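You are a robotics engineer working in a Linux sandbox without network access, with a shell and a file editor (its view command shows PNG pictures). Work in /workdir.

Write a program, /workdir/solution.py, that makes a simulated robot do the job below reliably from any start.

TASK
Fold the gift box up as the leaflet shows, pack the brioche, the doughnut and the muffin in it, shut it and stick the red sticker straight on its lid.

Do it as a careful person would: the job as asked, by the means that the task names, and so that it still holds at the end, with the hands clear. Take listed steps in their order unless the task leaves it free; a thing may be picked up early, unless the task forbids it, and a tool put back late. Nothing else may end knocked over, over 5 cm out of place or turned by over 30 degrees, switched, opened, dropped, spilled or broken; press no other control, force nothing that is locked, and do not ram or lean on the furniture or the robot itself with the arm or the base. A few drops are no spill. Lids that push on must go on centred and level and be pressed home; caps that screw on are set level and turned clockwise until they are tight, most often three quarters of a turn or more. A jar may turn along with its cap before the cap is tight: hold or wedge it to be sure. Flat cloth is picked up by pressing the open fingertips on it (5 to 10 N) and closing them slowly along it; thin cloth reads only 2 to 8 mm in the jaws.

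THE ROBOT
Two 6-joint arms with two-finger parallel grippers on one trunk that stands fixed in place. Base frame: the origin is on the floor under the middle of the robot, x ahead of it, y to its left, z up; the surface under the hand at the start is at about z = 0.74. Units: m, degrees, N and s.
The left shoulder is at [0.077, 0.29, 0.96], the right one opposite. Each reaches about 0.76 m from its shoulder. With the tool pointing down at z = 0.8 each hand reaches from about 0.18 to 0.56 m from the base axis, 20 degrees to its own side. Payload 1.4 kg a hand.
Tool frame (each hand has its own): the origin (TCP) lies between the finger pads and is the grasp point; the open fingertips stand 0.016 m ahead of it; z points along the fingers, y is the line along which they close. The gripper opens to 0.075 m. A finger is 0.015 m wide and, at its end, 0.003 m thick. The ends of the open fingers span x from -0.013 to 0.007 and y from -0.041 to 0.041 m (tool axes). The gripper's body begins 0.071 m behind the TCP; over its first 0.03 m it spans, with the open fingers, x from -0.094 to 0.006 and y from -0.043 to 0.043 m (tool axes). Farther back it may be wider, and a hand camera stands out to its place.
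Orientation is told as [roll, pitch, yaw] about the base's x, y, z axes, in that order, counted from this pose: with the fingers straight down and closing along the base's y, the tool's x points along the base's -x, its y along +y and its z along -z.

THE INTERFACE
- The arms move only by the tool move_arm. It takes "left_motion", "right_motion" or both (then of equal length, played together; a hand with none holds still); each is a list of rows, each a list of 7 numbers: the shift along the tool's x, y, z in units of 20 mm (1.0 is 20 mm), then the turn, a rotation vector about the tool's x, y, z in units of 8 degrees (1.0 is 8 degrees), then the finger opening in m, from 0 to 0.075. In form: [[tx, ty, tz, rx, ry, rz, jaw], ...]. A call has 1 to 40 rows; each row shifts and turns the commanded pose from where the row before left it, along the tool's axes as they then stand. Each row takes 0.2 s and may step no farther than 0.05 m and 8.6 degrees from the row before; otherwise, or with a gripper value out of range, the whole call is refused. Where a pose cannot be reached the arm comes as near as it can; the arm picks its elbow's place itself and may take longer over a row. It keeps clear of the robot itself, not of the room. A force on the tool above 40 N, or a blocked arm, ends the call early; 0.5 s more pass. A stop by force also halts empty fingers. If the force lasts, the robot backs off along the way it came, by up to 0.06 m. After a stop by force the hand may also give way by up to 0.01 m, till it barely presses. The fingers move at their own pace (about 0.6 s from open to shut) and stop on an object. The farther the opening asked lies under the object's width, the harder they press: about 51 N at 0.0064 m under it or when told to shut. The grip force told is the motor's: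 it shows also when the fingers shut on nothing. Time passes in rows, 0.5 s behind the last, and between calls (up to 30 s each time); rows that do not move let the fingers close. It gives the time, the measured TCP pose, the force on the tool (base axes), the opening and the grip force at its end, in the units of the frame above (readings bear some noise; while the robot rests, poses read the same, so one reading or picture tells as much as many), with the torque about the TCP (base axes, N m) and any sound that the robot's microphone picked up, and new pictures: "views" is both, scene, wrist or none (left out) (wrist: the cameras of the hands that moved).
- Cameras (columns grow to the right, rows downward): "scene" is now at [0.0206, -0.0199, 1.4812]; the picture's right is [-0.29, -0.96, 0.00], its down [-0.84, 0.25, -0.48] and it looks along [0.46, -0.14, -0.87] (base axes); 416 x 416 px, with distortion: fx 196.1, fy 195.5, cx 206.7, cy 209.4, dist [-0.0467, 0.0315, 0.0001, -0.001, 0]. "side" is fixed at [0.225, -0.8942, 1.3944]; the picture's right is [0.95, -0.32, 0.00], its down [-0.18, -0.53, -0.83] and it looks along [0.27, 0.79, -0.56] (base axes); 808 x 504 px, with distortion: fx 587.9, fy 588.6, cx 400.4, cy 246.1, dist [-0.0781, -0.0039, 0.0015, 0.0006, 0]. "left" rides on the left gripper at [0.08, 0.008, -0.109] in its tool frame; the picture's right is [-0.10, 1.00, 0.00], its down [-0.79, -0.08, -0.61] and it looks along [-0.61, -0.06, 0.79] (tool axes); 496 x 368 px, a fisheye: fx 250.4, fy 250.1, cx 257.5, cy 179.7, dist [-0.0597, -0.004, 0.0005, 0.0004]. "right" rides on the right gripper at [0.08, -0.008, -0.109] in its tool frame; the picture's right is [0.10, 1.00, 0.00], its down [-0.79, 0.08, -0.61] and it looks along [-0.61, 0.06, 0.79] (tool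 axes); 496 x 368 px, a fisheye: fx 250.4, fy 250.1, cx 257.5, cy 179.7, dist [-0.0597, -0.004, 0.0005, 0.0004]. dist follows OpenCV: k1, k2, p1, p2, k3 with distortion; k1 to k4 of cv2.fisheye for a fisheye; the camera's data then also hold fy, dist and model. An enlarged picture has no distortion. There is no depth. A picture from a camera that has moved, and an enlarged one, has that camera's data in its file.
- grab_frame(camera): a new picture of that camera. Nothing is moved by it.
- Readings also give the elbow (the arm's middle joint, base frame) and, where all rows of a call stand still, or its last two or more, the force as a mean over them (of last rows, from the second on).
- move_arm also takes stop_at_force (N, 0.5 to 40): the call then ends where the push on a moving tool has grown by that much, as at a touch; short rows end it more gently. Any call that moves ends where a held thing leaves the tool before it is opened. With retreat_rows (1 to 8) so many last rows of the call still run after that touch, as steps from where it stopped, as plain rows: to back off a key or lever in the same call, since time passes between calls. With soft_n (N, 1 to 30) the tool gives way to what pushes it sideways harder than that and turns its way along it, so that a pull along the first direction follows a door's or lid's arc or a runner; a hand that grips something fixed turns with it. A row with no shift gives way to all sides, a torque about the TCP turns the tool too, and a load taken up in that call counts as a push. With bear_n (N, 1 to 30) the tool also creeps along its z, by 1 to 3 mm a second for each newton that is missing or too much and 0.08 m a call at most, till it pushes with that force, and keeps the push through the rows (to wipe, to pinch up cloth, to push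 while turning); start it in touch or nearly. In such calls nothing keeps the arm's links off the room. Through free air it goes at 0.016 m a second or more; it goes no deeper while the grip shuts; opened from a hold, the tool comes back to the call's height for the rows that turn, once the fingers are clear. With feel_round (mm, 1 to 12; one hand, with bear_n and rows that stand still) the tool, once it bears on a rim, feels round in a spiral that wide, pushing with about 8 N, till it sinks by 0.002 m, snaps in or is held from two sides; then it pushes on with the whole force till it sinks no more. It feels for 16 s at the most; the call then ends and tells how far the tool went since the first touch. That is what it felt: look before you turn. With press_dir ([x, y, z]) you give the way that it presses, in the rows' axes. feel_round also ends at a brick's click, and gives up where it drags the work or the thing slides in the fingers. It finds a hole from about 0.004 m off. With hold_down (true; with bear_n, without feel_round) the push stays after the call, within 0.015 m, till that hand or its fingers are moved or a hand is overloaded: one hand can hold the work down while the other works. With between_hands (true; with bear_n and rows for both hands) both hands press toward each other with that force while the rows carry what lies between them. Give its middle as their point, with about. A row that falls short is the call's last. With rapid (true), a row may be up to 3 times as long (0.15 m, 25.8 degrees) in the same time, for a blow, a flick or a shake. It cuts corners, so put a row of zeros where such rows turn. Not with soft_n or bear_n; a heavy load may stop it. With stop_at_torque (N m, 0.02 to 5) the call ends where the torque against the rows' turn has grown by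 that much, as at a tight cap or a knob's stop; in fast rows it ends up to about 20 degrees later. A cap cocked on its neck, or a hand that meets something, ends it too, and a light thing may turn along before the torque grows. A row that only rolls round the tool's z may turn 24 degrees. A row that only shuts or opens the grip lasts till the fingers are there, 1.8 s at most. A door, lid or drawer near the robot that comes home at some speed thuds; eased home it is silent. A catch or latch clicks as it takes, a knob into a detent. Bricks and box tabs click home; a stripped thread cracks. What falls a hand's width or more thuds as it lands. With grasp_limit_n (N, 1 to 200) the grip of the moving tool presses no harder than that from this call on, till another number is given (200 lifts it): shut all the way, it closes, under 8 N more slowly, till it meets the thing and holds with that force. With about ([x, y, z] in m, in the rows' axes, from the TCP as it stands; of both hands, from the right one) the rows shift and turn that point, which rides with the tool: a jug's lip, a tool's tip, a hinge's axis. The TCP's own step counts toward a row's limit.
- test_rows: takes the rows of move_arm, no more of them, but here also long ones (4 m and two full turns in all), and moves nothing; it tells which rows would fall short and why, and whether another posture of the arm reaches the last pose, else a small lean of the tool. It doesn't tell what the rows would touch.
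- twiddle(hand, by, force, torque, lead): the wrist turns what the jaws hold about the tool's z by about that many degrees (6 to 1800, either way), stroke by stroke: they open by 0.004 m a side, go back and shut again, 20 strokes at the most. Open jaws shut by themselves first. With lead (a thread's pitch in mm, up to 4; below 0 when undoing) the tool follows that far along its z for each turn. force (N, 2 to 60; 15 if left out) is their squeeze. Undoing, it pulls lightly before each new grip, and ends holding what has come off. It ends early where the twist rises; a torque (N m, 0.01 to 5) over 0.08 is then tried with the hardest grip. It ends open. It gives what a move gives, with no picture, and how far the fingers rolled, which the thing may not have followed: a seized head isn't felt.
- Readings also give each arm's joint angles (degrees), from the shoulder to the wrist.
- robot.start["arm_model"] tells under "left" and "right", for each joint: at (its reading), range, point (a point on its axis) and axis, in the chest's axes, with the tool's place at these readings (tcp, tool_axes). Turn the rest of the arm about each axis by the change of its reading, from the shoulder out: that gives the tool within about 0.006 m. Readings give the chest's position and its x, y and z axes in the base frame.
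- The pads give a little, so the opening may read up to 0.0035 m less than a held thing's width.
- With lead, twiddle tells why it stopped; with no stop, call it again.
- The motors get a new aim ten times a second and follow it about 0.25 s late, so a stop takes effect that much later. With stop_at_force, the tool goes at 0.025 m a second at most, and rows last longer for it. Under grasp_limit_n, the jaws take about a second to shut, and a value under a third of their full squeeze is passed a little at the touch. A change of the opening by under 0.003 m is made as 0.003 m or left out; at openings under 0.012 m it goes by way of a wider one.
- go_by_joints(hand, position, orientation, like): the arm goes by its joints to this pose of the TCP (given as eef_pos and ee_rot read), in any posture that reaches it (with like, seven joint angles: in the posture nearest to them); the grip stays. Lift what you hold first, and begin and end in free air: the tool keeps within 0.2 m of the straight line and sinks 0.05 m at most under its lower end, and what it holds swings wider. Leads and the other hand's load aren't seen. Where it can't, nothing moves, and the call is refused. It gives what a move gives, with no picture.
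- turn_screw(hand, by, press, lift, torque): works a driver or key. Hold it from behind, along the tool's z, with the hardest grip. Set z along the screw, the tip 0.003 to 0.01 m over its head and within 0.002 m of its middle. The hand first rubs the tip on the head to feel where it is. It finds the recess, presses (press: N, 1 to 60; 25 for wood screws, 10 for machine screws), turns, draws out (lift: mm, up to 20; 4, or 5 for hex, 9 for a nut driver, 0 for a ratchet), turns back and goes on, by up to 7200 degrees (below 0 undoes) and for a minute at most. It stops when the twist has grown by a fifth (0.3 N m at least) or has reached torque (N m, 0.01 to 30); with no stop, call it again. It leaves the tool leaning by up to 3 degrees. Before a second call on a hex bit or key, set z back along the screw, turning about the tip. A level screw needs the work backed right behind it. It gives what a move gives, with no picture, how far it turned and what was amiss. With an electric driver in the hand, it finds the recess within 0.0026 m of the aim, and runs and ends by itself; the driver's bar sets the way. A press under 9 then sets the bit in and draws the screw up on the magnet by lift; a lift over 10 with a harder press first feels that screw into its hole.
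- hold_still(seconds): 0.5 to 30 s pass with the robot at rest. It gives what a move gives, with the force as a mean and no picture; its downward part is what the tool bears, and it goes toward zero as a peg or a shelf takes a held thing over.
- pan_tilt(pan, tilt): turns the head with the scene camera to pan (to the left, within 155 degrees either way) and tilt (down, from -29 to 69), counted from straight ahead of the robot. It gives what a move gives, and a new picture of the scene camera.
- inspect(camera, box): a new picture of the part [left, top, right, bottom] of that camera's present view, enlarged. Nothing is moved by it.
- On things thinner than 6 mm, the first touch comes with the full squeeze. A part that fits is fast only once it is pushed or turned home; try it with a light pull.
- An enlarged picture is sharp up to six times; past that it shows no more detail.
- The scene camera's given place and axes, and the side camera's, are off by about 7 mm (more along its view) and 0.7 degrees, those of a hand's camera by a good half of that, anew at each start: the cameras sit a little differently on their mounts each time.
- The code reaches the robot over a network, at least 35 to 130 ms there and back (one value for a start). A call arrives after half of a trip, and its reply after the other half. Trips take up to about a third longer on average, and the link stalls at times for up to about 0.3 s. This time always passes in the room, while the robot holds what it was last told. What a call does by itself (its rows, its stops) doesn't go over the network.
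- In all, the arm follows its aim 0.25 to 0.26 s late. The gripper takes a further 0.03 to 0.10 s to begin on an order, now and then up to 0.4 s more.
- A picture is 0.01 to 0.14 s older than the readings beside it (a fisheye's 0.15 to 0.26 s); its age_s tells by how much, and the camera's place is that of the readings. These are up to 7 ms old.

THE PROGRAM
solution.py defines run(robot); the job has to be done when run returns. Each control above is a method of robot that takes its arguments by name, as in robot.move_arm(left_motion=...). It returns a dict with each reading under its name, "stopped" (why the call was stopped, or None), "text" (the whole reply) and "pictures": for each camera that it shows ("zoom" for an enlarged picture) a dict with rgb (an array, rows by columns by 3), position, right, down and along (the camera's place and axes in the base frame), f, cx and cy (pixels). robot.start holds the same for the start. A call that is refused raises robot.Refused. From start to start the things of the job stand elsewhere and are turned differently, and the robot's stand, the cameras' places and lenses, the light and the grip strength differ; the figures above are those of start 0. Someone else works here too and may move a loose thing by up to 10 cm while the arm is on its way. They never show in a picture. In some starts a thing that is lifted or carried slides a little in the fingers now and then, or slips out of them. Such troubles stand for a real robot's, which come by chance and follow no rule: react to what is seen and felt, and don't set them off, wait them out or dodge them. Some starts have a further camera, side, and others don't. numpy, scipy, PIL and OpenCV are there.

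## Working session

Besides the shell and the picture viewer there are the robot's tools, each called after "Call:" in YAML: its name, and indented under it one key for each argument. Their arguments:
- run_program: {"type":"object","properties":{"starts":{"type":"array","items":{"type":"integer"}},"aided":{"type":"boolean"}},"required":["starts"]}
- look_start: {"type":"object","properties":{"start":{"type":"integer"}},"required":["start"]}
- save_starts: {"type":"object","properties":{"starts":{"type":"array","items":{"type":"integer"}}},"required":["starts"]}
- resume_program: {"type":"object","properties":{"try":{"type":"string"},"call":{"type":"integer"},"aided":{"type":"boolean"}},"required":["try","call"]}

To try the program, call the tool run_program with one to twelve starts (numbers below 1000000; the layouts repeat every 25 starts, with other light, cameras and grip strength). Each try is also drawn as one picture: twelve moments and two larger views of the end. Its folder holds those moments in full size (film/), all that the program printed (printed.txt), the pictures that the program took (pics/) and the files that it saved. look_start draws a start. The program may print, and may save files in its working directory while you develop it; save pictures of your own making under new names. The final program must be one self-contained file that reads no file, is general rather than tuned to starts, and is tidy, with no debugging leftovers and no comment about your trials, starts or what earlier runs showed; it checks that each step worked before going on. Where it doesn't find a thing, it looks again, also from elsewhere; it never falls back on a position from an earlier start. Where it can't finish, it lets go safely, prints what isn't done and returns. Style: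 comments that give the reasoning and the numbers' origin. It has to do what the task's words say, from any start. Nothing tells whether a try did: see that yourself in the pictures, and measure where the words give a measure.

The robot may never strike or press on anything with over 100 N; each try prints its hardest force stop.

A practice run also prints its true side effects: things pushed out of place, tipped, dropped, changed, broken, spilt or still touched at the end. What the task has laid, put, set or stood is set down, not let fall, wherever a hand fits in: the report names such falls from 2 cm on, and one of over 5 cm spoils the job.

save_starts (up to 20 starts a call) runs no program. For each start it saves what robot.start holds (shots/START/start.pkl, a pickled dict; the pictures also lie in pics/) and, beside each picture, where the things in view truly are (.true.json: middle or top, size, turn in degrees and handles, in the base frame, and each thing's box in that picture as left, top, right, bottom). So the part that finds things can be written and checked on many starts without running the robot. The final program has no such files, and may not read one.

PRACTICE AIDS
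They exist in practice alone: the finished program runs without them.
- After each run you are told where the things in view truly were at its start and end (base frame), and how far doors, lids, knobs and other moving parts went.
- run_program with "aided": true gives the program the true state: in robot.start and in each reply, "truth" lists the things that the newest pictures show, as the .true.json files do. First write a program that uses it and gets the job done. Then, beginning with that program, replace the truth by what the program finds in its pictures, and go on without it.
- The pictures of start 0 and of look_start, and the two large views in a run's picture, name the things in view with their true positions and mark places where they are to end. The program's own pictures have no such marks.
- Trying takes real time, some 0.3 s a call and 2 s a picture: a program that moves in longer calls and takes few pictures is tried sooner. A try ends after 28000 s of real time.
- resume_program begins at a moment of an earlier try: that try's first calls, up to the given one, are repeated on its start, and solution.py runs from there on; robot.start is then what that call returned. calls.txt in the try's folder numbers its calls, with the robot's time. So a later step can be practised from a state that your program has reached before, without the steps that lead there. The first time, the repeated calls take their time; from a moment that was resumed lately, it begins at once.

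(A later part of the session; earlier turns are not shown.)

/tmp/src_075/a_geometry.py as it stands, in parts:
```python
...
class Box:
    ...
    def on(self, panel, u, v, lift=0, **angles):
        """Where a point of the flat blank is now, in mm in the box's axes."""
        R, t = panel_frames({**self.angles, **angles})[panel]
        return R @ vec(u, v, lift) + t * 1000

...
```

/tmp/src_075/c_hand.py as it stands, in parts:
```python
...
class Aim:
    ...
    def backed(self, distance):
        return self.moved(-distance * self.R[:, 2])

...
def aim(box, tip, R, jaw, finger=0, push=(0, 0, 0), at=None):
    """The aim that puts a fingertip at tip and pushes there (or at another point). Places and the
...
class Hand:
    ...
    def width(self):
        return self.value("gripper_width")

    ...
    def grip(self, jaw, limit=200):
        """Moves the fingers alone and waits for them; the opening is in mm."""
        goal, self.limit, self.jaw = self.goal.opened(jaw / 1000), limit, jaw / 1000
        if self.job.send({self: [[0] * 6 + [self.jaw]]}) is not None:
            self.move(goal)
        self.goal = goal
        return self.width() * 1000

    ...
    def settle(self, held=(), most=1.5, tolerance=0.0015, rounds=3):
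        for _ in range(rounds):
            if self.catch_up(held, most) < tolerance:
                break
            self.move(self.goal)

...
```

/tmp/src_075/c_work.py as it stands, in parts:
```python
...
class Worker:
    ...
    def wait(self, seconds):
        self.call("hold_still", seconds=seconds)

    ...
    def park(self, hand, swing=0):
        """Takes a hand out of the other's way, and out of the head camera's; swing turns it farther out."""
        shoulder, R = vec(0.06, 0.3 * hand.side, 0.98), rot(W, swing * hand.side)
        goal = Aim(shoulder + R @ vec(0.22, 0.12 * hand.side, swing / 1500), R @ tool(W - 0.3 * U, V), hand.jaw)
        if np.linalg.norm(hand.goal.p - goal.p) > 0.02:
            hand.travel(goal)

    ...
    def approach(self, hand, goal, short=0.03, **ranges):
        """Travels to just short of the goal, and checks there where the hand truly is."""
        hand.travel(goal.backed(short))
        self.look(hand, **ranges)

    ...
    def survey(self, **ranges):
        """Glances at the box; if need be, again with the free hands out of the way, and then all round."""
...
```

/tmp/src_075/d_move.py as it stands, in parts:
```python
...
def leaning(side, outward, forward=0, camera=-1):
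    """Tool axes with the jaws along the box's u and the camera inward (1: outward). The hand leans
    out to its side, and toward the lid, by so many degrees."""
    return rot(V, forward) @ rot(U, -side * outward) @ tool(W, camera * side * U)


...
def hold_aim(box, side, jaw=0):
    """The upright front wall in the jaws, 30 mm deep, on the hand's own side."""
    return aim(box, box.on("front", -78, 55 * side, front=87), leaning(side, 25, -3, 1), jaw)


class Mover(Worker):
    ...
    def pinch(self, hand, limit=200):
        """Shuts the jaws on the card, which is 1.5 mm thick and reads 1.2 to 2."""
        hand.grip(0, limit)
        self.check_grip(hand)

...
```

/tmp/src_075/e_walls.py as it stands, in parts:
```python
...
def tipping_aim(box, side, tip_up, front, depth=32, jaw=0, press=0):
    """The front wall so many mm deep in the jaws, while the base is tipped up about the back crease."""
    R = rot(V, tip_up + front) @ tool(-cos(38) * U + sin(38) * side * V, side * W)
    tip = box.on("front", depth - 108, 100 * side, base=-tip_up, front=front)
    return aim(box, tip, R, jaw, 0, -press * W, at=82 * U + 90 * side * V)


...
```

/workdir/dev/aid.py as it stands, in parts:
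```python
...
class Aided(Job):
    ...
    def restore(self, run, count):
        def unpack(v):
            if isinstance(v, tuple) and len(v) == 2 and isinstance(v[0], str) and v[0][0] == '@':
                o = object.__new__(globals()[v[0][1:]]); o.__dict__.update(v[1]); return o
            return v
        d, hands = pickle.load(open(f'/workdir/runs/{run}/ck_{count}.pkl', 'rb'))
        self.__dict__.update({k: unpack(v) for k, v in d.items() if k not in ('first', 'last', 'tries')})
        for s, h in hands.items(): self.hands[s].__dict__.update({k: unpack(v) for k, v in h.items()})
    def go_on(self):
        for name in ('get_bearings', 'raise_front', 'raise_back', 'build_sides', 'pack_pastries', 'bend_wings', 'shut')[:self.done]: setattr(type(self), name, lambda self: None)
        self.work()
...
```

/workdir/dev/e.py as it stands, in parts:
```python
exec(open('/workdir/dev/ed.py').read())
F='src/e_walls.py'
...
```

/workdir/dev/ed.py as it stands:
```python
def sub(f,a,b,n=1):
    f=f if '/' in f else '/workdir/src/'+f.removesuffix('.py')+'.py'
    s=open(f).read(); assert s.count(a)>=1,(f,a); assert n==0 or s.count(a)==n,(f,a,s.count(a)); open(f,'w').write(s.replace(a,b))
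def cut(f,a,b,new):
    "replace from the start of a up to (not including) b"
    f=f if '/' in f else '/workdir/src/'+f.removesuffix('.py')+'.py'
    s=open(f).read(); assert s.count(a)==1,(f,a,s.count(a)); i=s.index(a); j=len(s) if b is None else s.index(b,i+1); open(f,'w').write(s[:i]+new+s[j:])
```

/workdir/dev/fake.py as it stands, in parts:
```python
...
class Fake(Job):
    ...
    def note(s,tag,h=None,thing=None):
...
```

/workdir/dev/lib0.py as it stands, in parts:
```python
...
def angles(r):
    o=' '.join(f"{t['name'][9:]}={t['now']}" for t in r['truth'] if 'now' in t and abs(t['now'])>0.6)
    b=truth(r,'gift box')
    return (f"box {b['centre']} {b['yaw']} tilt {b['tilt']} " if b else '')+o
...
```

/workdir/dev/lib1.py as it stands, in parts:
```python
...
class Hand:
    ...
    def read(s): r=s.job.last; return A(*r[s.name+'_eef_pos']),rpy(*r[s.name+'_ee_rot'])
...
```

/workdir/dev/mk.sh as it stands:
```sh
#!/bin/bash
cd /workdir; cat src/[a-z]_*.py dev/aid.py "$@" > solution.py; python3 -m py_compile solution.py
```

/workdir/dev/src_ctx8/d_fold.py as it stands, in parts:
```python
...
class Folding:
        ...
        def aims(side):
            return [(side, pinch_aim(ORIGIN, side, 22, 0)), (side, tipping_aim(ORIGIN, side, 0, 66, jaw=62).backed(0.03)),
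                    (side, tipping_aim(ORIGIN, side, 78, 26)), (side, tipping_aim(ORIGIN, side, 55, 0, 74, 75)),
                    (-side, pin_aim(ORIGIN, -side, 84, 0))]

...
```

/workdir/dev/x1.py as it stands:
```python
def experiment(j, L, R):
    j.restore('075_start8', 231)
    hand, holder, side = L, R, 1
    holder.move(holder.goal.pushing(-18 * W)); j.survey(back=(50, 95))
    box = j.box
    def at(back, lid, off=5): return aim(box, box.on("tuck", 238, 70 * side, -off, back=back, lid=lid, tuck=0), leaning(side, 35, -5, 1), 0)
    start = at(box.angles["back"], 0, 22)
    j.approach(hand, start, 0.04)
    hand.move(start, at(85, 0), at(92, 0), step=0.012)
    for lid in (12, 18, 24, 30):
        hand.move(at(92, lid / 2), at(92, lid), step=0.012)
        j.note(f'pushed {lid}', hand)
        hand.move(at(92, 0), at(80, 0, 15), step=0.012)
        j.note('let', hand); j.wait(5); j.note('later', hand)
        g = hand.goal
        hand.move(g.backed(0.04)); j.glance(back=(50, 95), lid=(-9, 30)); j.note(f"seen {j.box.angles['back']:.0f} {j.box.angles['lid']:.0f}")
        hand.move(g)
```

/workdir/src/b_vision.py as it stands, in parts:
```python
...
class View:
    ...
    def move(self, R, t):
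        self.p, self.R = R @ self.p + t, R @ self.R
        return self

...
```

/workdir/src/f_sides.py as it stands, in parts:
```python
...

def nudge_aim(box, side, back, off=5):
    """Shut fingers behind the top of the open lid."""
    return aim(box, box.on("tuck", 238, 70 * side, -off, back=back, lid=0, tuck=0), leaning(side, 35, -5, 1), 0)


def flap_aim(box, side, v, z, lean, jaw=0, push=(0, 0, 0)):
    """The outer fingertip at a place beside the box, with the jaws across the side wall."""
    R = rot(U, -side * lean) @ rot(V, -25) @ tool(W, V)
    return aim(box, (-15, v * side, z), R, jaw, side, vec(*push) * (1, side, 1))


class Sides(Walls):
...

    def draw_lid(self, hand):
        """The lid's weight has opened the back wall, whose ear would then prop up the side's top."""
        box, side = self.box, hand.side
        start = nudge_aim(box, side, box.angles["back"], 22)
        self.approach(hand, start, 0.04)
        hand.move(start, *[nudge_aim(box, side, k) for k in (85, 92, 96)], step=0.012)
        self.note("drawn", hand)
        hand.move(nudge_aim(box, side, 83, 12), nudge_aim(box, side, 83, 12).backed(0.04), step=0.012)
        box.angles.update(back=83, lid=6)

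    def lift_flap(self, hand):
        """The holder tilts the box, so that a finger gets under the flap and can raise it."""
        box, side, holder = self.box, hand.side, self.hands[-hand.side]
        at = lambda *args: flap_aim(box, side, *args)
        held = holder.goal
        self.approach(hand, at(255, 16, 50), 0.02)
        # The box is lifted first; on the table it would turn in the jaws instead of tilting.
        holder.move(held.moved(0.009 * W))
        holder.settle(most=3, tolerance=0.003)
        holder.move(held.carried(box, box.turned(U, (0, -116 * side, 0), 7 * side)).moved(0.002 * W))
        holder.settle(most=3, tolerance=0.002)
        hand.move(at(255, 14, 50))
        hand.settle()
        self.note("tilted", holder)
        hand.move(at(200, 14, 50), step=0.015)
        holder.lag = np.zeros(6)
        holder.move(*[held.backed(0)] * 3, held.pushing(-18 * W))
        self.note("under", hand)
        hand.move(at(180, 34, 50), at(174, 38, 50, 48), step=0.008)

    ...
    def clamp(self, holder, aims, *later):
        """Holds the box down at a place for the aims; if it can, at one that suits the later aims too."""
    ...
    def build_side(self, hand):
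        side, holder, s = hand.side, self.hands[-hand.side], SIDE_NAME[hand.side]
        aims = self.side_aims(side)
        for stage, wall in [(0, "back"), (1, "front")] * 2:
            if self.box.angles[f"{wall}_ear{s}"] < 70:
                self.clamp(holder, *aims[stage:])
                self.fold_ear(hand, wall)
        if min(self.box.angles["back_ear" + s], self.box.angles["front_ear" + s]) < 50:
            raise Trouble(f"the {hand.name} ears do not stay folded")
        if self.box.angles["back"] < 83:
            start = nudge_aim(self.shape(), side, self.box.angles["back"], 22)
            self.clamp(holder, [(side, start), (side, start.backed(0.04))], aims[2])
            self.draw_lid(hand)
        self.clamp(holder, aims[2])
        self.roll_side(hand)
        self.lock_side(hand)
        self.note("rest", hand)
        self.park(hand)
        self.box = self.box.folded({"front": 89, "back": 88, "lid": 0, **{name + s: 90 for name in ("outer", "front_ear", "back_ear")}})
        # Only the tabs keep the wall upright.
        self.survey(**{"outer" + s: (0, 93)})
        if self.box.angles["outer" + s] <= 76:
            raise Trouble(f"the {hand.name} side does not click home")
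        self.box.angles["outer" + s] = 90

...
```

```bash
cd /workdir; ls runs/076_start8/film runs/076_start8/pics | head -40; sed -n '/^def leaning/,/^$/p;/^def tool/,/^$/p' src/*.py; sed -n '/^HAND_BALLS/,/^def arms_apart/p' src/a_geometry.py | head -70; grep -n -B12 '^HAND_BALLS' src/a_geometry.py
```

```text
runs/076_start8/film:
00_0s.png
01_32s.png
02_49s.png
03_74s.png
04_96s.png
05_127s.png
06_149s.png
07_200s.png
08_251s.png
09_316s.png
10_371s.png
11_443s.png

runs/076_start8/pics:
271_zoom.json
271_zoom.png
273_left.json
273_left.png
280_zoom.json
280_zoom.png
287_zoom.json
287_zoom.png
293_zoom.json
293_zoom.png
300_zoom.json
300_zoom.png
def tool(body, jaws):
    """Tool axes for a hand whose body lies in one direction and whose jaws close along another."""
    z = -unit(body)
    y = unit(jaws - z * np.dot(jaws, z))
    return np.stack([np.cross(y, z), y, z], 1)

def leaning(side, outward, forward=0, camera=-1):
    """Tool axes with the jaws along the box's u and the camera inward (1: outward). The hand leans
    out to its side, and toward the lid, by so many degrees."""
    return rot(V, forward) @ rot(U, -side * outward) @ tool(W, camera * side * U)

HAND_BALLS = len(hand_balls(0))


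def arms_apart(balls, others):
156-    """Centres and radii of balls that cover the hand and the arm from the elbow on."""
157-    p, R, (elbow, knuckle, wrist, back) = forward(side, q)
158-    hand = hand_balls(jaw)
159-    centres = p[..., None, :] + np.einsum("...ij,nj->...ni", R, hand[:, :3])
160-    # The fifth joint's motor stands 95 mm out from the wrist.
161-    links = [wrist - 0.032 * back, wrist - 0.066 * back, knuckle + (wrist - knuckle) / 2]
162-    links += [knuckle + (elbow - knuckle) * k for k in np.linspace(0, 1, 6)]
163-    return np.concatenate([centres, np.stack(links, -2)], -2), np.r_[hand[:, 3], 0.036, 0.036, [0.04] * 7]
164-
165-
166-# The robot keeps its arms apart as if the forearms were this much thicker, from the wrist to the elbow.
167-PADDING = np.r_[[0] * 34, 0.005, 0.025, [0.04] * 4]
168:HAND_BALLS = len(hand_balls(0))
```

View /workdir/runs/076_start8/film.png

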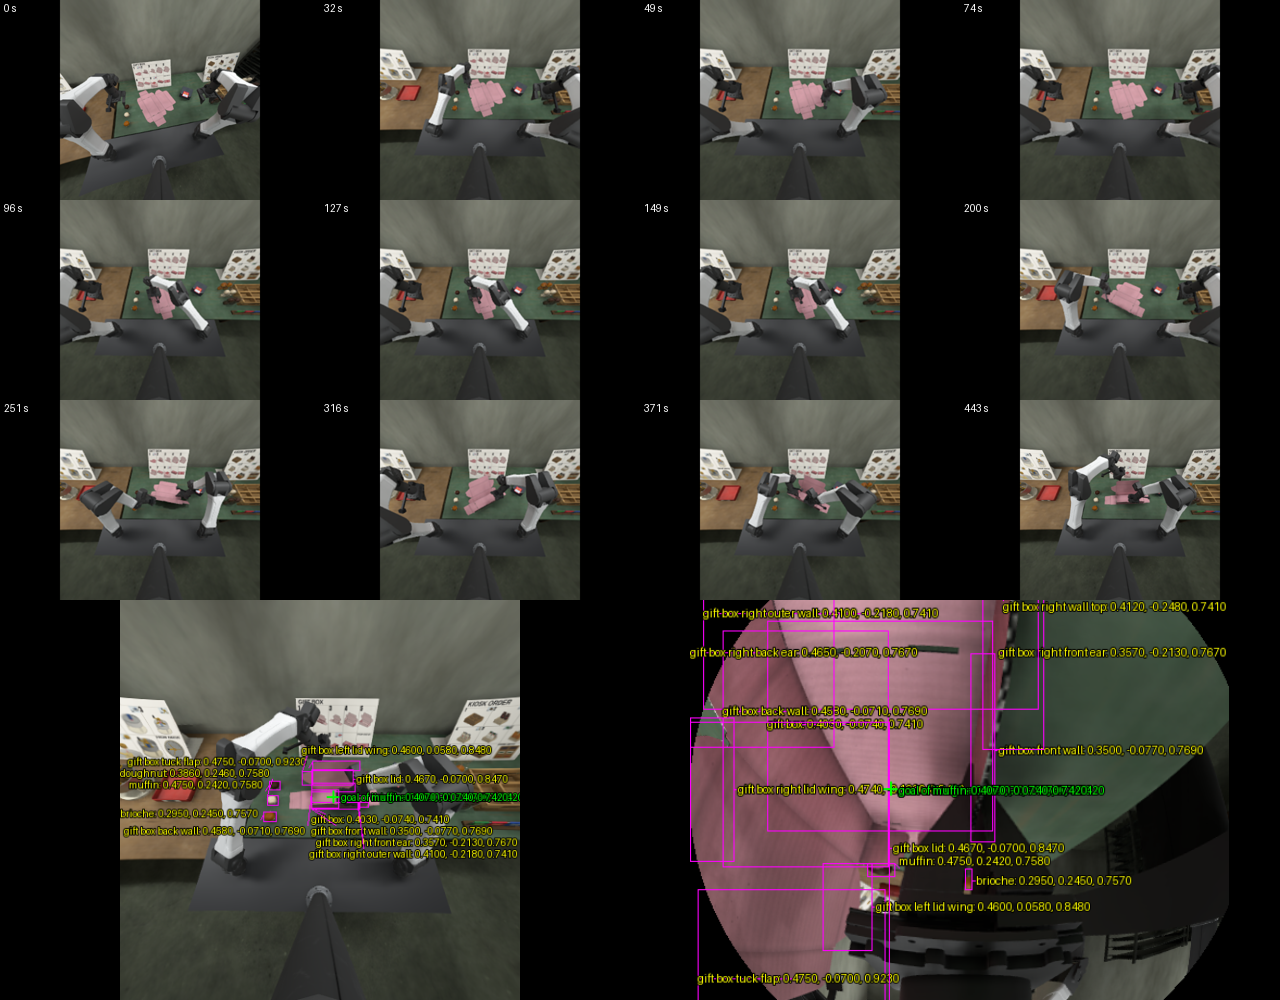

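```bash
cd /workdir; sed -i 's/    start = at(box.angles\["back"\], 0, 22)/    holder.move(holder.goal.carried(box, box.turned(V, (-52, 0, 0), -15)).pushing(-18 * W)); box.angles["front"] = 72\n&/' dev/x1.py; dev/mk.sh dev/x1.py
```

```text
(no output)
```

Call:
resume_program:
  try: "075_start8"
  call: 231
  aided: true

```text
start 8: the program ran to its end; ended at 444 s after 30 calls; force stops 0; side effects: gift box front is still touched; picture: runs/077_start8/film.png
truly, at the start (base frame, m): gift box middle [0.447, -0.003, 0.741], turned -161.0 degrees; brioche middle [0.295, 0.245, 0.757]; gift box inside top [0.449, -0.007, 0.742], turned -161.0 degrees; doughnut middle [0.386, 0.246, 0.758]; muffin middle [0.475, 0.242, 0.758]; red sticker middle [0.474, -0.385, 0.815], turned -127.0 degrees; gift box front wall middle [0.421, 0.072, 0.741], turned to 0.0 degrees (shut 90.0, open 0.0); label feeder middle [0.512, -0.414, 0.777], turned -127.0 degrees; cocoa bun packet middle [0.355, -0.69, 0.819], turned -90.0 degrees; gift box left front ear middle [0.55, 0.115, 0.741], turned to -0.0 degrees (shut 90.0, open 0.0); gift box right front ear middle [0.293, 0.027, 0.741], turned to -0.0 degrees (shut 90.0, open 0.0); sugared bun packet middle [0.445, -0.69, 0.819], turned -85.0 degrees; gift box right lid wing middle [0.378, -0.196, 0.741], turned to 0.0 degrees (shut 90.0, open 0.0); green label clip middle [0.26, -0.745, 0.777], turned -90.0 degrees; gift box left outer wall middle [0.583, 0.044, 0.741], turned to 0.0 degrees (shut 90.0, open 0.0); gift box right outer wall middle [0.311, -0.05, 0.741], turned to 0.0 degrees (shut 90.0, open 0.0)
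truly, at the end (base frame, m): gift box middle [0.407, -0.076, 0.741], turned -89.0 degrees; brioche middle [0.295, 0.245, 0.757]; gift box inside top [0.411, -0.076, 0.742], turned -89.0 degrees; doughnut middle [0.386, 0.246, 0.758]; muffin middle [0.475, 0.242, 0.758]; red sticker middle [0.474, -0.385, 0.815], turned -127.0 degrees; gift box front wall middle [0.346, -0.077, 0.767], turned to 72.0 degrees (shut 90.0, open 0.0); gift box right front ear middle [0.349, -0.213, 0.766], turned to -0.0 degrees (shut 90.0, open 0.0); gift box tuck flap middle [0.479, -0.075, 0.923], turned to 0.1 degrees (shut 90.0, open 0.0); gift box left lid wing middle [0.469, 0.054, 0.848], turned to 1.3 degrees (shut 90.0, open 0.0); gift box right outer wall middle [0.409, -0.22, 0.741], turned to 0.3 degrees (shut 90.0, open 0.0); gift box lid middle [0.471, -0.075, 0.847], turned to 1.4 degrees (shut 90.0, open 0.0); gift box back wall middle [0.462, -0.075, 0.769], turned to 82.5 degrees (shut 90.0, open 0.0); gift box right wall top middle [0.409, -0.25, 0.741], turned to -0.0 degrees (shut 90.0, open 0.0); gift box right back ear middle [0.464, -0.211, 0.767], turned to 0.1 degrees (shut 90.0, open 0.0); gift box right lid wing middle [0.473, -0.203, 0.849], turned to 1.3 degrees (shut 90.0, open 0.0)
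truly, parts that move: gift box front wall turns from 90 (shut) to 0 (open) degrees: 0 at the start, 0 to 86.9 on the way, 72 at the end; gift box left front ear turns from 90 (shut) to 0 (open) degrees: -0 at the start, -0 to 89.7 on the way, 89.7 at the end; gift box right front ear turns from 90 (shut) to 0 (open) degrees: -0 at the start, -0 to -0 on the way, -0 at the end; gift box right lid wing turns from 90 (shut) to 0 (open) degrees: 0 at the start, 0 to 1.3 on the way, 1.3 at the end; gift box left outer wall turns from 90 (shut) to 0 (open) degrees: 0 at the start, 0 to 0 on the way, 0 at the end; gift box right outer wall turns from 90 (shut) to 0 (open) degrees: 0 at the start, 0 to 0.3 on the way, 0.3 at the end; gift box back wall turns from 90 (shut) to 0 (open) degrees: 74.1 at the start, 74.1 to 92 on the way, 82.5 at the end; gift box right wall top turns from 90 (shut) to 0 (open) degrees: -0 at the start, -0 to -0 on the way, -0 at the end
```

```bash
cd /workdir; cut -c1-170 runs/077_start8/log.txt
```

```text
#238 395s pushed 12 err[4 1 0] w=0.0 F[2 0 1] box[-1 0 5] 1 t5 front=77 back=92 lid=6 feL=90 beL=84
#239 398s let err[0 0 1] w=0.0 F[-2 1 0] box[0 0 1] 1 t0 front=72 back=82 feL=90 beL=84
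#240 403s later err[0 0 1] w=0.0 F[0 1 0] box[0 0 1] 1 t0 front=72 back=82 feL=90 beL=84
#242 404s seen 83 2  
#244 408s pushed 18 err[4 1 -1] w=0.0 F[1 -1 0] box[-1 0 9] 1 t9 front=81 back=92 lid=6 feL=90 beL=84
#245 410s let err[0 1 1] w=0.0 F[1 -1 0] box[0 0 1] 1 t0 front=72 back=82 feL=90 beL=84
#246 415s later err[0 1 1] w=0.0 F[-1 0 0] box[0 0 1] 1 t0 front=72 back=82 feL=90 beL=84
#248 416s seen 83 1  
#250 420s pushed 24 err[4 1 0] w=0.0 F[-1 1 2] box[-2 0 14] 1 t14 front=86 back=92 lid=6 feL=90 beL=84
#251 423s let err[0 1 0] w=0.0 F[-2 1 0] box[0 0 1] 1 t0 front=72 back=82 feL=90 beL=84
#252 428s later err[0 1 1] w=0.0 F[-1 1 1] box[0 0 1] 1 t0 front=72 back=82 feL=90 beL=84
#254 429s seen 83 2  
#256 433s pushed 30 err[15 1 5] w=0.0 F[4 0 1] box[-2 0 13] 1 t14 front=86 back=92 lid=7 feL=90 beL=84
#257 436s let err[1 2 0] w=0.0 F[-4 0 0] box[0 0 1] 1 t0 front=72 back=82 feL=90 beL=84
#258 442s later err[1 1 1] w=0.0 F[-1 0 0] box[0 0 1] 1 t0 front=72 back=82 feL=90 beL=84
#260 442s seen 83 1  
== END #261 444s real 140s front=72 back=82 feL=90 beL=84
```

```bash
cd /workdir; sed -n '/^def blank_panels/,/^PANELS/p' src/a_geometry.py; sed -n '/^def hand_balls/,/^def arm_balls/p' src/a_geometry.py; sed -n '/def pinch/,/^$/p;/def hold(/,/^$/p;/def carry/,/^$/p;/def move_box/,/^$/p;/def let_go/,/^$/p' src/d_move.py
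```

```text
def blank_panels():
    """Each panel's parent, hinge and outline, in mm on the flat blank: u runs from the middle of
    the base towards the lid, v to the left. The outlines were measured in enlarged pictures.
    Base and back wall both turn about the back crease, as either may be the one on the table."""
    def whole(half):
        return half + [(u, -v) for u, v in half[::-1]]

    panels = {
        "base": (None, (0, 52), whole([(-52, 115.7), (52, 115.7)])),
        "front": ("base", (0, -52), whole([(-52, 113.9), (-108.2, 113.9), (-108.2, 10.8),
                                           (-102.8, 9.5), (-99, 5.6), (-97.3, 0.5)])),
        "back": (None, (0, 52), whole([(52, 113.9), (107.8, 113.9)])),
        "lid": ("back", (0, 107.8), whole([(107.8, 108), (209.3, 108)])),
        "tuck": ("lid", (0, 209.3), whole([(209.3, 103.6), (239.2, 103.6), (245.8, 102.1),
                                           (253.3, 97.5), (258.4, 89.8), (260.2, 81)]))}
    ear = [(54.5, 113.5), (54.5, 158.7), (58, 162), (91, 162), (105, 137), (106.5, 113.5)]
    wing = [(110.3, 107.7), (111.3, 116.3), (114.5, 123.3), (120, 131), (130.5, 141),
            (140.2, 148.2), (153.5, 155.8), (187.8, 155.8), (205.3, 107.7)]
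    for side, s in SIDE_NAME.items():
        for name, parent, hinge, outline in (
                ("front_ear", "front", 113.5, [(-u, v) for u, v in ear]),
                ("back_ear", "back", 113.5, ear),
                ("outer", "base", 115.7, [(-53, 115.7), (-53, 171.8), (53, 171.8), (53, 115.7)]),
                ("top", "outer" + s, 171.8, [(-50, 171.8), (-49.8, 176.4), (49.8, 176.4), (50, 171.8)]),
                ("inner", "top" + s, 176.4, [(-49.8, 176.4), (-47, 231.8), (47, 231.8), (49.8, 176.4)]),
                ("wing", "lid", 107.7, wing)):
            panels[name + s] = (parent, (1, side * hinge), [(u, side * v) for u, v in outline])
    return panels


SIDE_NAME = {1: "_left", -1: "_right"}
PANELS = blank_panels()
def hand_balls(jaw):
    """Balls (x, y, z, radius in the tool's axes) that cover fingers, body, motor and camera."""
    finger = [(1, 2, 11, 5), (-3, 3, 0, 8), (-8, 4, -16, 12), (-8, 6, -40, 14), (-34, 6, -36, 14),
              (-58, 8, -48, 14), (-82, 8, -56, 14), (-8, 8, -62, 14)]
    balls = [(x, k * (jaw * 500 + y), z, r) for x, y, z, r in finger for k in (-1, 1)]
    balls += [(x, y, -86, 19) for x in (-10, -44, -78) for y in (-27, 0, 27)]
    balls += [(-44, 0, z, 34) for z in (-115, -140, -166)]
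    balls += [(20, 0, -124, 14), (50, 0, -123, 12), (90, 0, -120, 22)]
    return np.array(balls) / 1000


def arm_balls(side, q, jaw):
    def pinch(self, hand, limit=200):
        """Shuts the jaws on the card, which is 1.5 mm thick and reads 1.2 to 2."""
        hand.grip(0, limit)
        self.check_grip(hand)

    def hold(self, hand):
        """Takes the box by its front wall."""
        if hand.holding:
            return
        self.let_go(self.hands[-hand.side])
        self.park(self.hands[-hand.side])
        self.approach(hand, hold_aim(self.box, hand.side, 40), 0.045, front=(60, 100))
        hand.move(hold_aim(self.box, hand.side, 40))
        hand.settle()
        self.pinch(hand)
        hand.holding, self.box.angles["front"] = True, 87
        self.note("holding", hand)

    def let_go(self, hand):
        if hand.holding:
            hand.lag, hand.holding = np.zeros(6), False
            hand.move(hand.goal.backed(0))
            hand.grip(40)
            hand.move(hand.goal.backed(0.045))
            self.park(hand)
            self.survey()

    def carry(self, hand, target, shape):
        """Takes the box, which the hand holds, to another place, 4 mm above the table."""
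        box, held = self.box, hand.goal
        if same_place(box, target):
            return
        places = route(box, target, shape, self.obstacles())
        hand.move(*[held.carried(box, place).moved(0.004 * W) for place in places], held.carried(box, target))
        hand.settle([W])
        self.box = Box(target.R, target.p, box.angles)
        self.note(f"carried {target.p[:2] * 1000} {heading(target.R):.0f}", hand)
        self.check_grip(hand)

    def move_box(self, holder, shape, aims):
        """Sets the box where the hands reach the aims, and leaves it in the holder's grip."""
        target = self.make_room(shape, [*aims, (holder.side, hold_aim(shape, holder.side))])
        self.hold(holder)
        if not same_place(self.box, target):
            self.park(self.hands[-holder.side])
        self.carry(holder, target, shape)
```

```bash
cd /workdir; python3 - <<'E'
exec(open('dev/ed.py').read())
cut('f_sides','def nudge_aim','def flap_aim','''def creasing_aim(box, side, back, lid, jaw=0):
    """The lid's flat wing 25 mm deep in the jaws."""
    tip = box.on("lid", 160, 131 * side, back=back, lid=lid)
    return aim(box, tip, leaning(side, 52, min(90 - back - lid, 8)), jaw)


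''')
cut('f_sides','    def draw_lid','    def lift_flap','''    def crease_lid(self, hand, bend):
        """The lid's weight has opened the back wall, whose ear would then prop up the side's top.
        Bent forward at its own crease, the lid draws the wall upright instead."""
        at = lambda *args: creasing_aim(self.box, hand.side, *args)
        start = at(self.box.angles["back"], self.box.angles["lid"], 40)
        self.approach(hand, start, 0.04)
        hand.move(start)
        hand.settle()
        self.pinch(hand)
        hand.move(at(76, bend), step=0.01, degrees=4)
        hand.settle(most=3)
        self.wait(1)
        self.note("creased", hand)
        hand.lag = np.zeros(6)
        hand.move(at(90, 6), step=0.01, degrees=4)
        self.note("drawn", hand)
        hand.grip(40)
        hand.move(hand.goal.backed(0.045))
        self.box.angles.update(back=86, lid=6)
        self.park(hand)
        self.survey(back=(50, 95), lid=(-9, 24))
        self.note(f"seen {self.box.angles['back']:.0f} {self.box.angles['lid']:.0f}", hand)

''')
cut('f_sides','        if self.box.angles["back"] < 83:','        self.clamp(holder, aims[2])','''        for bend in (20, 25, 30):
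            if self.box.angles["back"] < 85.5 and self.box.angles["lid"] < 10:
                shape = self.shape()
                start = creasing_aim(shape, side, shape.angles["back"], 0, 40)
                goals = start.backed(0.04), start, creasing_aim(shape, side, 76, bend), creasing_aim(shape, side, 90, 6, 40).backed(0.045)
                self.clamp(holder, [(side, goal, hold_aim(shape, -side)) for goal in goals], aims[2])
                self.crease_lid(hand, bend)
''')
E
cat > dev/x1.py <<'E'
def experiment(j, L, R):
    j.restore('075_start8', 231); j.last, j.tries = 3, 1
    j.go_on()
E
dev/mk.sh dev/x1.py; sed -n '/def shape/,/^$/p;/def check_grip/,/^$/p;/^def pastry_aim/,/^$/p' src/d_move.py; sed -n '/def on(/,/^$/p;/def folded/,/^$/p' src/a_geometry.py
```

```text
def pastry_aim(place, yaw, height=0, jaw=34):
    """The hand round a pastry. It leans by 35 degrees, which keeps it clear of the open lid."""
    return Aim(vec(*place[:2], TABLE + 0.021 + height / 1000), rot(W, yaw) @ rot(V, -35) @ tool(W, V), jaw / 1000)

    def shape(self, **angles):
        return Box(ORIGIN.R, ORIGIN.p, {**self.box.angles, **angles})

    def check_grip(self, hand):
        if not 0.0007 < hand.width() < 0.004:
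            hand.holding = False
            raise Trouble(f"the {hand.name} hand does not have the card")

    def on(self, panel, u, v, lift=0, **angles):
        """Where a point of the flat blank is now, in mm in the box's axes."""
        R, t = panel_frames({**self.angles, **angles})[panel]
        return R @ vec(u, v, lift) + t * 1000

    def folded(self, angles):
        """The box with other angles. The rest of a side flap is taken to be as it stays with that outer
        wall: flat, curled up and sprung half open, or locked."""
        angles = dict(angles)
        for s in SIDE_NAME.values():
            if (outer := angles.get("outer" + s)) is not None:
                angles["top" + s], angles["inner" + s] = (90, 90) if outer > 76 else (48, 62) if outer > 35 else (0, 0)
        return Box(self.R, self.p, {**self.angles, **angles})
```

Call:
resume_program:
  try: "075_start8"
  call: 231
  aided: true

```text
start 8: the program ran to its end; ended at 633 s after 169 calls; force stops 0; side effects: gift box front is still touched; picture: runs/078_start8/film.png
truly, at the start (base frame, m): gift box middle [0.447, -0.003, 0.741], turned -161.0 degrees; brioche middle [0.295, 0.245, 0.757]; gift box inside top [0.449, -0.007, 0.742], turned -161.0 degrees; doughnut middle [0.386, 0.246, 0.758]; muffin middle [0.475, 0.242, 0.758]; red sticker middle [0.474, -0.385, 0.815], turned -127.0 degrees; gift box front wall middle [0.421, 0.072, 0.741], turned to 0.0 degrees (shut 90.0, open 0.0); label feeder middle [0.512, -0.414, 0.777], turned -127.0 degrees; cocoa bun packet middle [0.355, -0.69, 0.819], turned -90.0 degrees; gift box left front ear middle [0.55, 0.115, 0.741], turned to -0.0 degrees (shut 90.0, open 0.0); gift box right front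 ear middle [0.293, 0.027, 0.741], turned to -0.0 degrees (shut 90.0, open 0.0); sugared bun packet middle [0.445, -0.69, 0.819], turned -85.0 degrees; gift box right lid wing middle [0.378, -0.196, 0.741], turned to 0.0 degrees (shut 90.0, open 0.0); green label clip middle [0.26, -0.745, 0.777], turned -90.0 degrees; gift box left outer wall middle [0.583, 0.044, 0.741], turned to 0.0 degrees (shut 90.0, open 0.0); gift box right outer wall middle [0.311, -0.05, 0.741], turned to 0.0 degrees (shut 90.0, open 0.0)
truly, at the end (base frame, m): gift box middle [0.374, -0.129, 0.743], turned -88.0 degrees; brioche middle [0.295, 0.245, 0.757]; gift box inside top [0.378, -0.129, 0.744], turned -88.0 degrees; doughnut middle [0.386, 0.246, 0.758]; muffin middle [0.475, 0.242, 0.758]; red sticker middle [0.474, -0.385, 0.815], turned -127.0 degrees; gift box left front ear middle [0.339, -0.017, 0.769], turned to 89.4 degrees (shut 90.0, open 0.0); gift box front wall middle [0.32, -0.131, 0.769], turned to 88.6 degrees (shut 90.0, open 0.0); gift box left inner wall middle [0.369, -0.018, 0.772], turned to 95.4 degrees (shut 90.0, open 0.0); gift box left wall top middle [0.368, -0.016, 0.799], turned to 84.4 degrees (shut 90.0, open 0.0); gift box left outer wall middle [0.369, -0.014, 0.771], turned to 89.5 degrees (shut 90.0, open 0.0); gift box left back ear middle [0.399, -0.015, 0.77], turned to 89.5 degrees (shut 90.0, open 0.0); gift box back wall middle [0.425, -0.128, 0.772], turned to 89.2 degrees (shut 90.0, open 0.0); gift box lid middle [0.416, -0.128, 0.85], turned to 8.4 degrees (shut 90.0, open 0.0); gift box left lid wing middle [0.412, 0.0, 0.852], turned to -0.3 degrees (shut 90.0, open 0.0); gift box right front ear middle [0.347, -0.244, 0.769],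 turned to 89.4 degrees (shut 90.0, open 0.0)
truly, parts that move: gift box front wall turns from 90 (shut) to 0 (open) degrees: 0 at the start, 0 to 88.6 on the way, 88.6 at the end; gift box left front ear turns from 90 (shut) to 0 (open) degrees: -0 at the start, -0 to 95.7 on the way, 89.4 at the end; gift box right front ear turns from 90 (shut) to 0 (open) degrees: -0 at the start, -0.1 to 162.3 on the way, 89.4 at the end; gift box right lid wing turns from 90 (shut) to 0 (open) degrees: 0 at the start, -2.2 to 1.3 on the way, -1.4 at the end; gift box left outer wall turns from 90 (shut) to 0 (open) degrees: 0 at the start, 0 to 90.6 on the way, 89.5 at the end; gift box right outer wall turns from 90 (shut) to 0 (open) degrees: 0 at the start, 0 to 90.5 on the way, 89.5 at the end; gift box back wall turns from 90 (shut) to 0 (open) degrees: 74.1 at the start, 69.2 to 89.2 on the way, 89.2 at the end; gift box right wall top turns from 90 (shut) to 0 (open) degrees: -0 at the start, -0 to 103.8 on the way, 88.9 at the end
```

```bash
cd /workdir; cut -c1-190 runs/078_start8/log.txt | sed -E 's/ +/ /g; s/ box\[0 0 1\] -?[01] t0//'
```

```text
== #231 384s real 0s STEP 0 find the things try 0
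== #231 384s real 0s STEP 1 raise the front wall try 0
== #231 384s real 0s STEP 2 raise the back wall try 0
== #231 384s real 0s STEP 3 build the side walls try 0
#233 384s station [406.8 -77.2] 0 cost 1.0 free 1.0 
#245 401s creased err[-1 0 0] w=1.1 F[-2 2 3] box[1 0 1] 1 t0 front=87 back=76 feL=90 beL=84
#246 402s drawn err[2 1 0] w=1.1 F[2 -1 -1] box[1 0 1] 1 t0 front=87 back=88 feL=90 beL=84
#250 408s seen 85 6 err[1 0 -1] w=40.0 F[-1 -1 -1] front=87 back=83 lid=6 feL=90 beL=84
#250 408s station [406.1 -78.2] 0 cost 0.7 free 0.7 
#260 422s creased err[0 1 0] w=1.1 F[-3 3 3] front=87 back=74 lid=6 feL=90 beL=84
#261 423s drawn err[2 2 1] w=1.1 F[-1 0 1] front=87 back=85 lid=6 feL=90 beL=84
#265 429s seen 85 10 err[3 0 0] w=40.0 F[0 0 0] front=87 back=84 lid=10 feL=90 beL=84
#265 429s station [406.2 -78. ] 0 cost 0.6 free 0.6 
#275 443s creased err[-1 0 0] w=1.1 F[-1 1 2] front=87 back=77 lid=10 feL=90 beL=84
#276 444s drawn err[1 1 1] w=1.1 F[-1 0 0] box[0 0 2] 1 t1 front=88 back=85 lid=10 feL=90 beL=84
#280 450s seen 84 9 err[2 2 0] w=40.0 F[1 0 0] front=87 back=83 lid=10 feL=90 beL=84
#280 450s station [402. -80.] -30 cost 5.4 free 5.2 
#281 455s carried [402. -80.] -30 err[-1 -1 0] w=1.1 F[-1 0 0] box[-4 0 2] 1 t1 front=88 back=83 lid=10 feL=90 beL=84
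#294 468s tilted err[1 -2 0] w=1.1 F[0 0 3] box[4 -3 17] -0 t6 front=87 back=81 lid=10 feL=90 beL=84 topR=4
#296 471s under err[1 2 4] w=0.0 F[0 0 -1] box[4 -1 1] -0 t0 front=87 back=81 lid=10 feL=90 beL=84 innerL=8 outerL=16 topL=8
#298 474s up err[1 1 1] w=48.0 F[0 1 0] box[4 -1 1] -0 t0 front=87 back=80 lid=10 feL=90 beL=88 innerL=4 outerL=84 topL=5
#299 survey share 0.85 sd [0.5 0.4 2.6] moved [3 -3 -1] off[-2 -2] -0.3 outerL=61(84)
#304 483s over err[1 -2 -1] w=38.9 F[0 1 1] front=87 back=82 lid=10 feL=90 beL=95 innerL=37 outerL=90 topL=82
#306 485s low err[5 3 3] w=26.4 F[0 -1 1] front=87 back=83 lid=10 feL=90 beL=89 innerL=72 outerL=89 topL=88
#307 487s squeezed err[5 7 1] w=5.7 F[-2 1 3] front=87 back=83 lid=10 feL=90 beL=90 innerL=109 outerL=90 topL=71
#308 489s rocked 0 err[4 3 -2] w=5.7 F[0 -1 10] front=87 back=83 lid=10 feL=90 beL=90 innerL=109 outerL=90 topL=71
#309 490s rocked -5 err[3 1 -2] w=6.4 F[-1 0 10] front=87 back=83 lid=10 feL=90 beL=90 innerL=107 outerL=90 topL=73
#310 491s rocked -10 err[3 1 -1] w=7.7 F[0 3 9] front=87 back=83 lid=10 feL=90 beL=90 innerL=103 outerL=90 topL=78
#311 !! ['heard: click, click']
#311 492s rocked -15 err[3 3 -1] w=11.0 F[-3 5 10] front=87 back=83 lid=10 feL=90 beL=90 innerL=93 outerL=90 topL=88
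#313 !! ['the left forearm leant on something, up to 4 N']
#314 !! ['the left forearm leant on something, up to 5 N']
#316 498s rest err[-2 10 -8] w=26.4 F[0 0 -1] front=87 back=87 lid=10 feL=89 beL=89 innerL=96 outerL=90 topL=85
#318 502s station [ 378. -180.] -22 cost 5.8 free 5.8 
#325 look left share 0.84 d [4 3 0] [0 0 0] sd [0.7 0.5 1. ] front=93(87)
#330 521s holding err[-2 -1 -1] w=1.1 F[0 1 1] box[-5 -1 1] -0 t0 front=87 back=87 lid=10 feL=89 beL=89 innerL=96 outerL=90 topL=85
#332 524s carried [ 378. -180.] -22 err[0 -1 0] w=1.1 F[-1 0 0] box[-3 0 1] 0 t0 front=87 back=87 lid=10 feL=89 beL=89 innerL=96 outerL=90 topL=85
#336 look right share 0.96 d [-6 1 -1] [0 0 0] sd [1.3 1.1 1.9] back=93(87)
#342 543s back_ear_right err[0 1 0] w=0.0 F[-1 0 0] box[0 0 2] 1 t1 front=88 back=88 lid=10 feL=89 beL=89 innerL=96 outerL=90 topL=85 beR=155
#346 survey share 0.90 sd [0.5 0.4 2.5] moved [0 0 0] off[-2 0] -0.7 back=95(88) beR=92(89)
#346 552s station [ 414. -180.] -22 cost 4.6 free 4.6 
#350 560s carried [ 414. -180.] -22 err[1 -1 0] w=1.1 F[-1 0 1] box[1 -1 3] 0 t2 front=88 back=88 lid=9 feL=89 beL=89 innerL=96 outerL=90 topL=85 beR=89
#352 survey share 0.83 sd [0.5 0.4 2.7] moved [-1 -2 1] off[-3 -1] -0.7 back=94(88)
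#355 look right share 0.75 d [3 2 -5] [1 1 0] sd [1.2 1.1 2. ] back=96(88)
#361 580s front_ear_right err[-1 1 0] w=0.0 F[1 0 -1] box[-1 0 7] 1 t7 front=88 back=88 lid=9 feL=89 beL=89 innerL=96 outerL=90 topL=84 feR=151 beR=89
#365 survey share 0.84 sd [0.5 0.4 2.7] moved [0 0 0] off[-3 -1] -0.7 back=94(88) feR=87(86)
#365 586s station [ 366. -140.] 0 cost 11.4 free 9.8 
#366 591s carried [ 366. -140.] 0 err[1 -1 0] w=1.1 F[1 0 3] box[0 2 2] 0 t1 front=88 back=88 lid=9 feL=89 beL=89 innerL=96 outerL=90 topL=84 feR=86 beR=89
#368 survey share 0.86 sd [0.5 0.4 2.6] moved [1 3 1] off[-2 0] -0.5 back=95(88)
#378 602s tilted err[0 0 -1] w=1.1 F[0 0 -1] box[-3 2 18] 1 t7 front=88 back=88 lid=9 feL=89 beL=89 innerL=96 outerL=90 topL=84 feR=86 beR=89
#380 606s under err[1 -3 2] w=0.0 F[0 -1 0] box[3 5 2] 2 t1 front=88 back=88 lid=9 feL=89 beL=89 innerL=96 outerL=90 topL=84 feR=86 beR=89 innerR=8 outerR=14 topR=8
#382 609s up err[0 -3 0] w=47.5 F[1 -1 -1] box[3 5 2] 2 t1 front=88 back=88 lid=9 feL=89 beL=89 innerL=95 outerL=90 topL=84 feR=89 beR=89 innerR=3 outerR=82 topR=4
#383 survey share 0.74 sd [0.6 0.4 3.3] moved [2 5 0] off[-3 0] -0.3 outerR=47(82)
#386 615s over err[1 0 1] w=38.7 F[-1 0 1] box[0 0 2] 0 t1 front=88 back=88 lid=9 feL=89 beL=89 innerL=95 outerL=90 topL=84 feR=90 beR=90 innerR=11 outerR=90 topR=102
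#388 618s low err[4 -1 5] w=26.4 F[0 0 2] box[0 0 2] 0 t1 front=88 back=88 lid=9 feL=89 beL=89 innerL=95 outerL=90 topL=84 feR=90 beR=90 innerR=48 outerR=90 topR=104
#389 620s squeezed err[4 -9 3] w=6.2 F[-1 -3 2] front=87 back=88 lid=9 feL=89 beL=89 innerL=95 outerL=90 topL=84 feR=90 beR=90 innerR=107 outerR=90 topR=73
#390 621s rocked 0 err[3 -3 -1] w=5.9 F[0 1 5] front=87 back=88 lid=9 feL=89 beL=89 innerL=95 outerL=90 topL=84 feR=90 beR=90 innerR=108 outerR=90 topR=73
#391 622s rocked -5 err[3 -4 -1] w=6.6 F[1 -4 4] front=87 back=88 lid=9 feL=89 beL=89 innerL=95 outerL=90 topL=84 feR=90 beR=90 innerR=104 outerR=90 topR=76
#392 623s rocked -10 err[3 -5 0] w=9.2 F[-1 -6 6] front=87 back=88 lid=9 feL=89 beL=89 innerL=95 outerL=90 topL=84 feR=90 beR=90 innerR=96 outerR=90 topR=84
#393 !! ['the right forearm leant on something, up to 19 N', 'heard: click, click']
#393 625s rocked -15 err[6 -4 0] w=10.8 F[0 -10 0] box[1 2 1] 1 t0 front=87 back=88 lid=9 feL=89 beL=89 innerL=95 outerL=90 topL=84 feR=90 beR=90 innerR=91 outerR=90 topR=89
#394 !! ['the right forearm leant on something, up to 15 N']
#395 !! ['the right forearm leant on something, up to 6 N']
#396 !! ['the right forearm leant on something, up to 4 N']
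#398 630s rest err[-3 -3 -4] w=26.2 F[-1 -1 0] box[2 3 2] 1 t2 front=89 back=88 lid=9 feL=89 beL=89 innerL=95 outerL=90 topL=84 feR=89 beR=90 innerR=92 outerR=90 topR=89
== #400 633s real 621s STEP 4 pack the pastries try 0
== END #400 633s real 621s front=89 back=89 lid=8 feL=89 beL=90 innerL=95 outerL=90 topL=84 feR=89 beR=90 innerR=92 outerR=90 topR=89
```

```bash
cd /workdir; for s in 1 3 5 6 7 8 11 13 15 17 22; do echo -n "$s: "; awk '/STEP 2 /{on=1} /drawn|tilted/{if(on){print; exit}} on' runs/075_start$s/log.txt | grep -E ' (held|open|shallow|down|over|holding|carried|back_ear\w+|front_ear\w+|drawn) ' | awk '/ held /{on=1} on' | sed -E 's/^#[0-9]+ [0-9]+s (\w{1,6})\w* .* back=([0-9]+)( lid=(-?[0-9]+))?.*/\1 \2(\4)/; s/\(\)//' | tr '\n' ' '; echo; done; grep -h 'back wall turns' runs/075_start8/*.txt | head -2; ls runs/075_start8 | grep -v ck_
```

```text
1: held 143(10) open 83 shallo 84 carrie 82 down 70 over 44 holdin 60 carrie 60 back_e 63 carrie 63 front_ 64 carrie 64 back_e 71 carrie 71 drawn 92(3) 
3: held 143(9) open 84 shallo 84 carrie 81 down 70 over 54 holdin 63 carrie 63 back_e 73 front_ 73 carrie 73 drawn 92(5) 
5: 
6: held 142(8) open 83 shallo 85 carrie 81 down 69 over 68 holdin 68 carrie 68 back_e 74 front_ 74 drawn 92(5) 
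7: held 143(9) open 83 shallo 82 carrie 79 down 69 over 53 holdin 62 carrie 62 back_e 71 carrie 71 front_ 71 carrie 71 drawn 92(4) 
8: held 142(8) open 83 shallo 84 carrie 82 down 70 over 56 holdin 62 carrie 62 back_e 74 carrie 74 front_ 74 carrie 74 drawn 92(4) 
11: held 142(7) open 83 shallo 83 carrie 79 down 70 over 52 holdin 62 carrie 62 back_e 73 carrie 73 front_ 73 drawn 92(5) 
13: held 143(10) open 84 shallo 85 carrie 82 down 70 over 57 holdin 63 carrie 63 back_e 73 carrie 73 front_ 73 carrie 73 drawn 92(4) 
15: held 143(8) open 84 shallo 85 carrie 81 down 70 over 61 holdin 63 carrie 63 back_e 92 carrie 81 front_ 81 carrie 81 back_e 70 carrie 70 drawn 92(3) 
17: held 143(9) open 83 shallo 84 carrie 83 down 70 over 53 holdin 62 carrie 62 back_e 75 carrie 75 front_ 75 carrie 75 drawn 92(5) 
22: held 142(9) open 83 shallo 84 carrie 80 down 69 over 58 holdin 62 carrie 62 back_e 72 front_ 72 carrie 72 drawn 92(5) 
calls.txt
film
film.png
log.txt
pics
printed.txt
recs.pkl
solution.py
```

```bash
cd /workdir; grep -E ' (held|70:|open|deep|first) ' runs/075_start8/log.txt | cut -c1-150; ls runs/075_start8/ck_1[5-7]*; N=$(grep -E ' held ' runs/075_start8/log.txt | head -1 | sed -E 's/#([0-9]+).*/\1/'); echo $N; cat > dev/x1.py <<E
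def experiment(j, L, R):
    j.restore('075_start8', $N)
    hand = min((L, R), key=lambda h: h.width() if h.width() > .0005 else 1); side = hand.side
    at = lambda *args, **more: tipping_aim(j.box, side, *args, **more)
    held, lag = hand.goal, hand.lag.copy()
    for wait in (0, 10, 30, 30):
        if wait:
            hand.move(at(90, 0, 74)); hand.grip(0); hand.move(at(120, 0, 74, press=6), at(140, 0, 74, press=8), at(151, 0, 74, press=9)); hand.settle([W], 5, 0.004, 1)
            j.wait(wait)
        j.note(f'held {wait}', hand)
        hand.lag = np.zeros(6)
        hand.move(at(120, 0, 74, press=4), at(97, 0, 74, press=1))
        hand.grip(60); j.note('open', hand); j.wait(5); j.note('later', hand)
E
dev/mk.sh dev/x1.py
```

```text
#152 240s first err[-5 2 1] w=1.3 F[-1 3 1] box[37 2 51] -0 t69 front=36 back=69
#157 245s deep err[0 0 -1] w=74.8 F[1 0 0] box[8 0 30] 1 t33 front=54 back=33
#160 253s 70: -67 28 err[1 1 3] w=1.5 F[-4 5 4] box[32 1 49] 1 t67 front=3 back=67
#170 277s held err[7 -2 10] w=1.5 F[2 0 10] box[94 0 36] 1 t151 back=142 lid=8
#172 280s open err[-3 -3 7] w=60.1 F[0 -1 -1] box[32 1 53] 1 t83 front=20 back=83
runs/075_start8/ck_152.pkl
runs/075_start8/ck_155.pkl
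runs/075_start8/ck_157.pkl
runs/075_start8/ck_160.pkl
runs/075_start8/ck_167.pkl
runs/075_start8/ck_170.pkl
runs/075_start8/ck_172.pkl
runs/075_start8/ck_174.pkl
runs/075_start8/ck_176.pkl
runs/075_start8/ck_179.pkl
170
```

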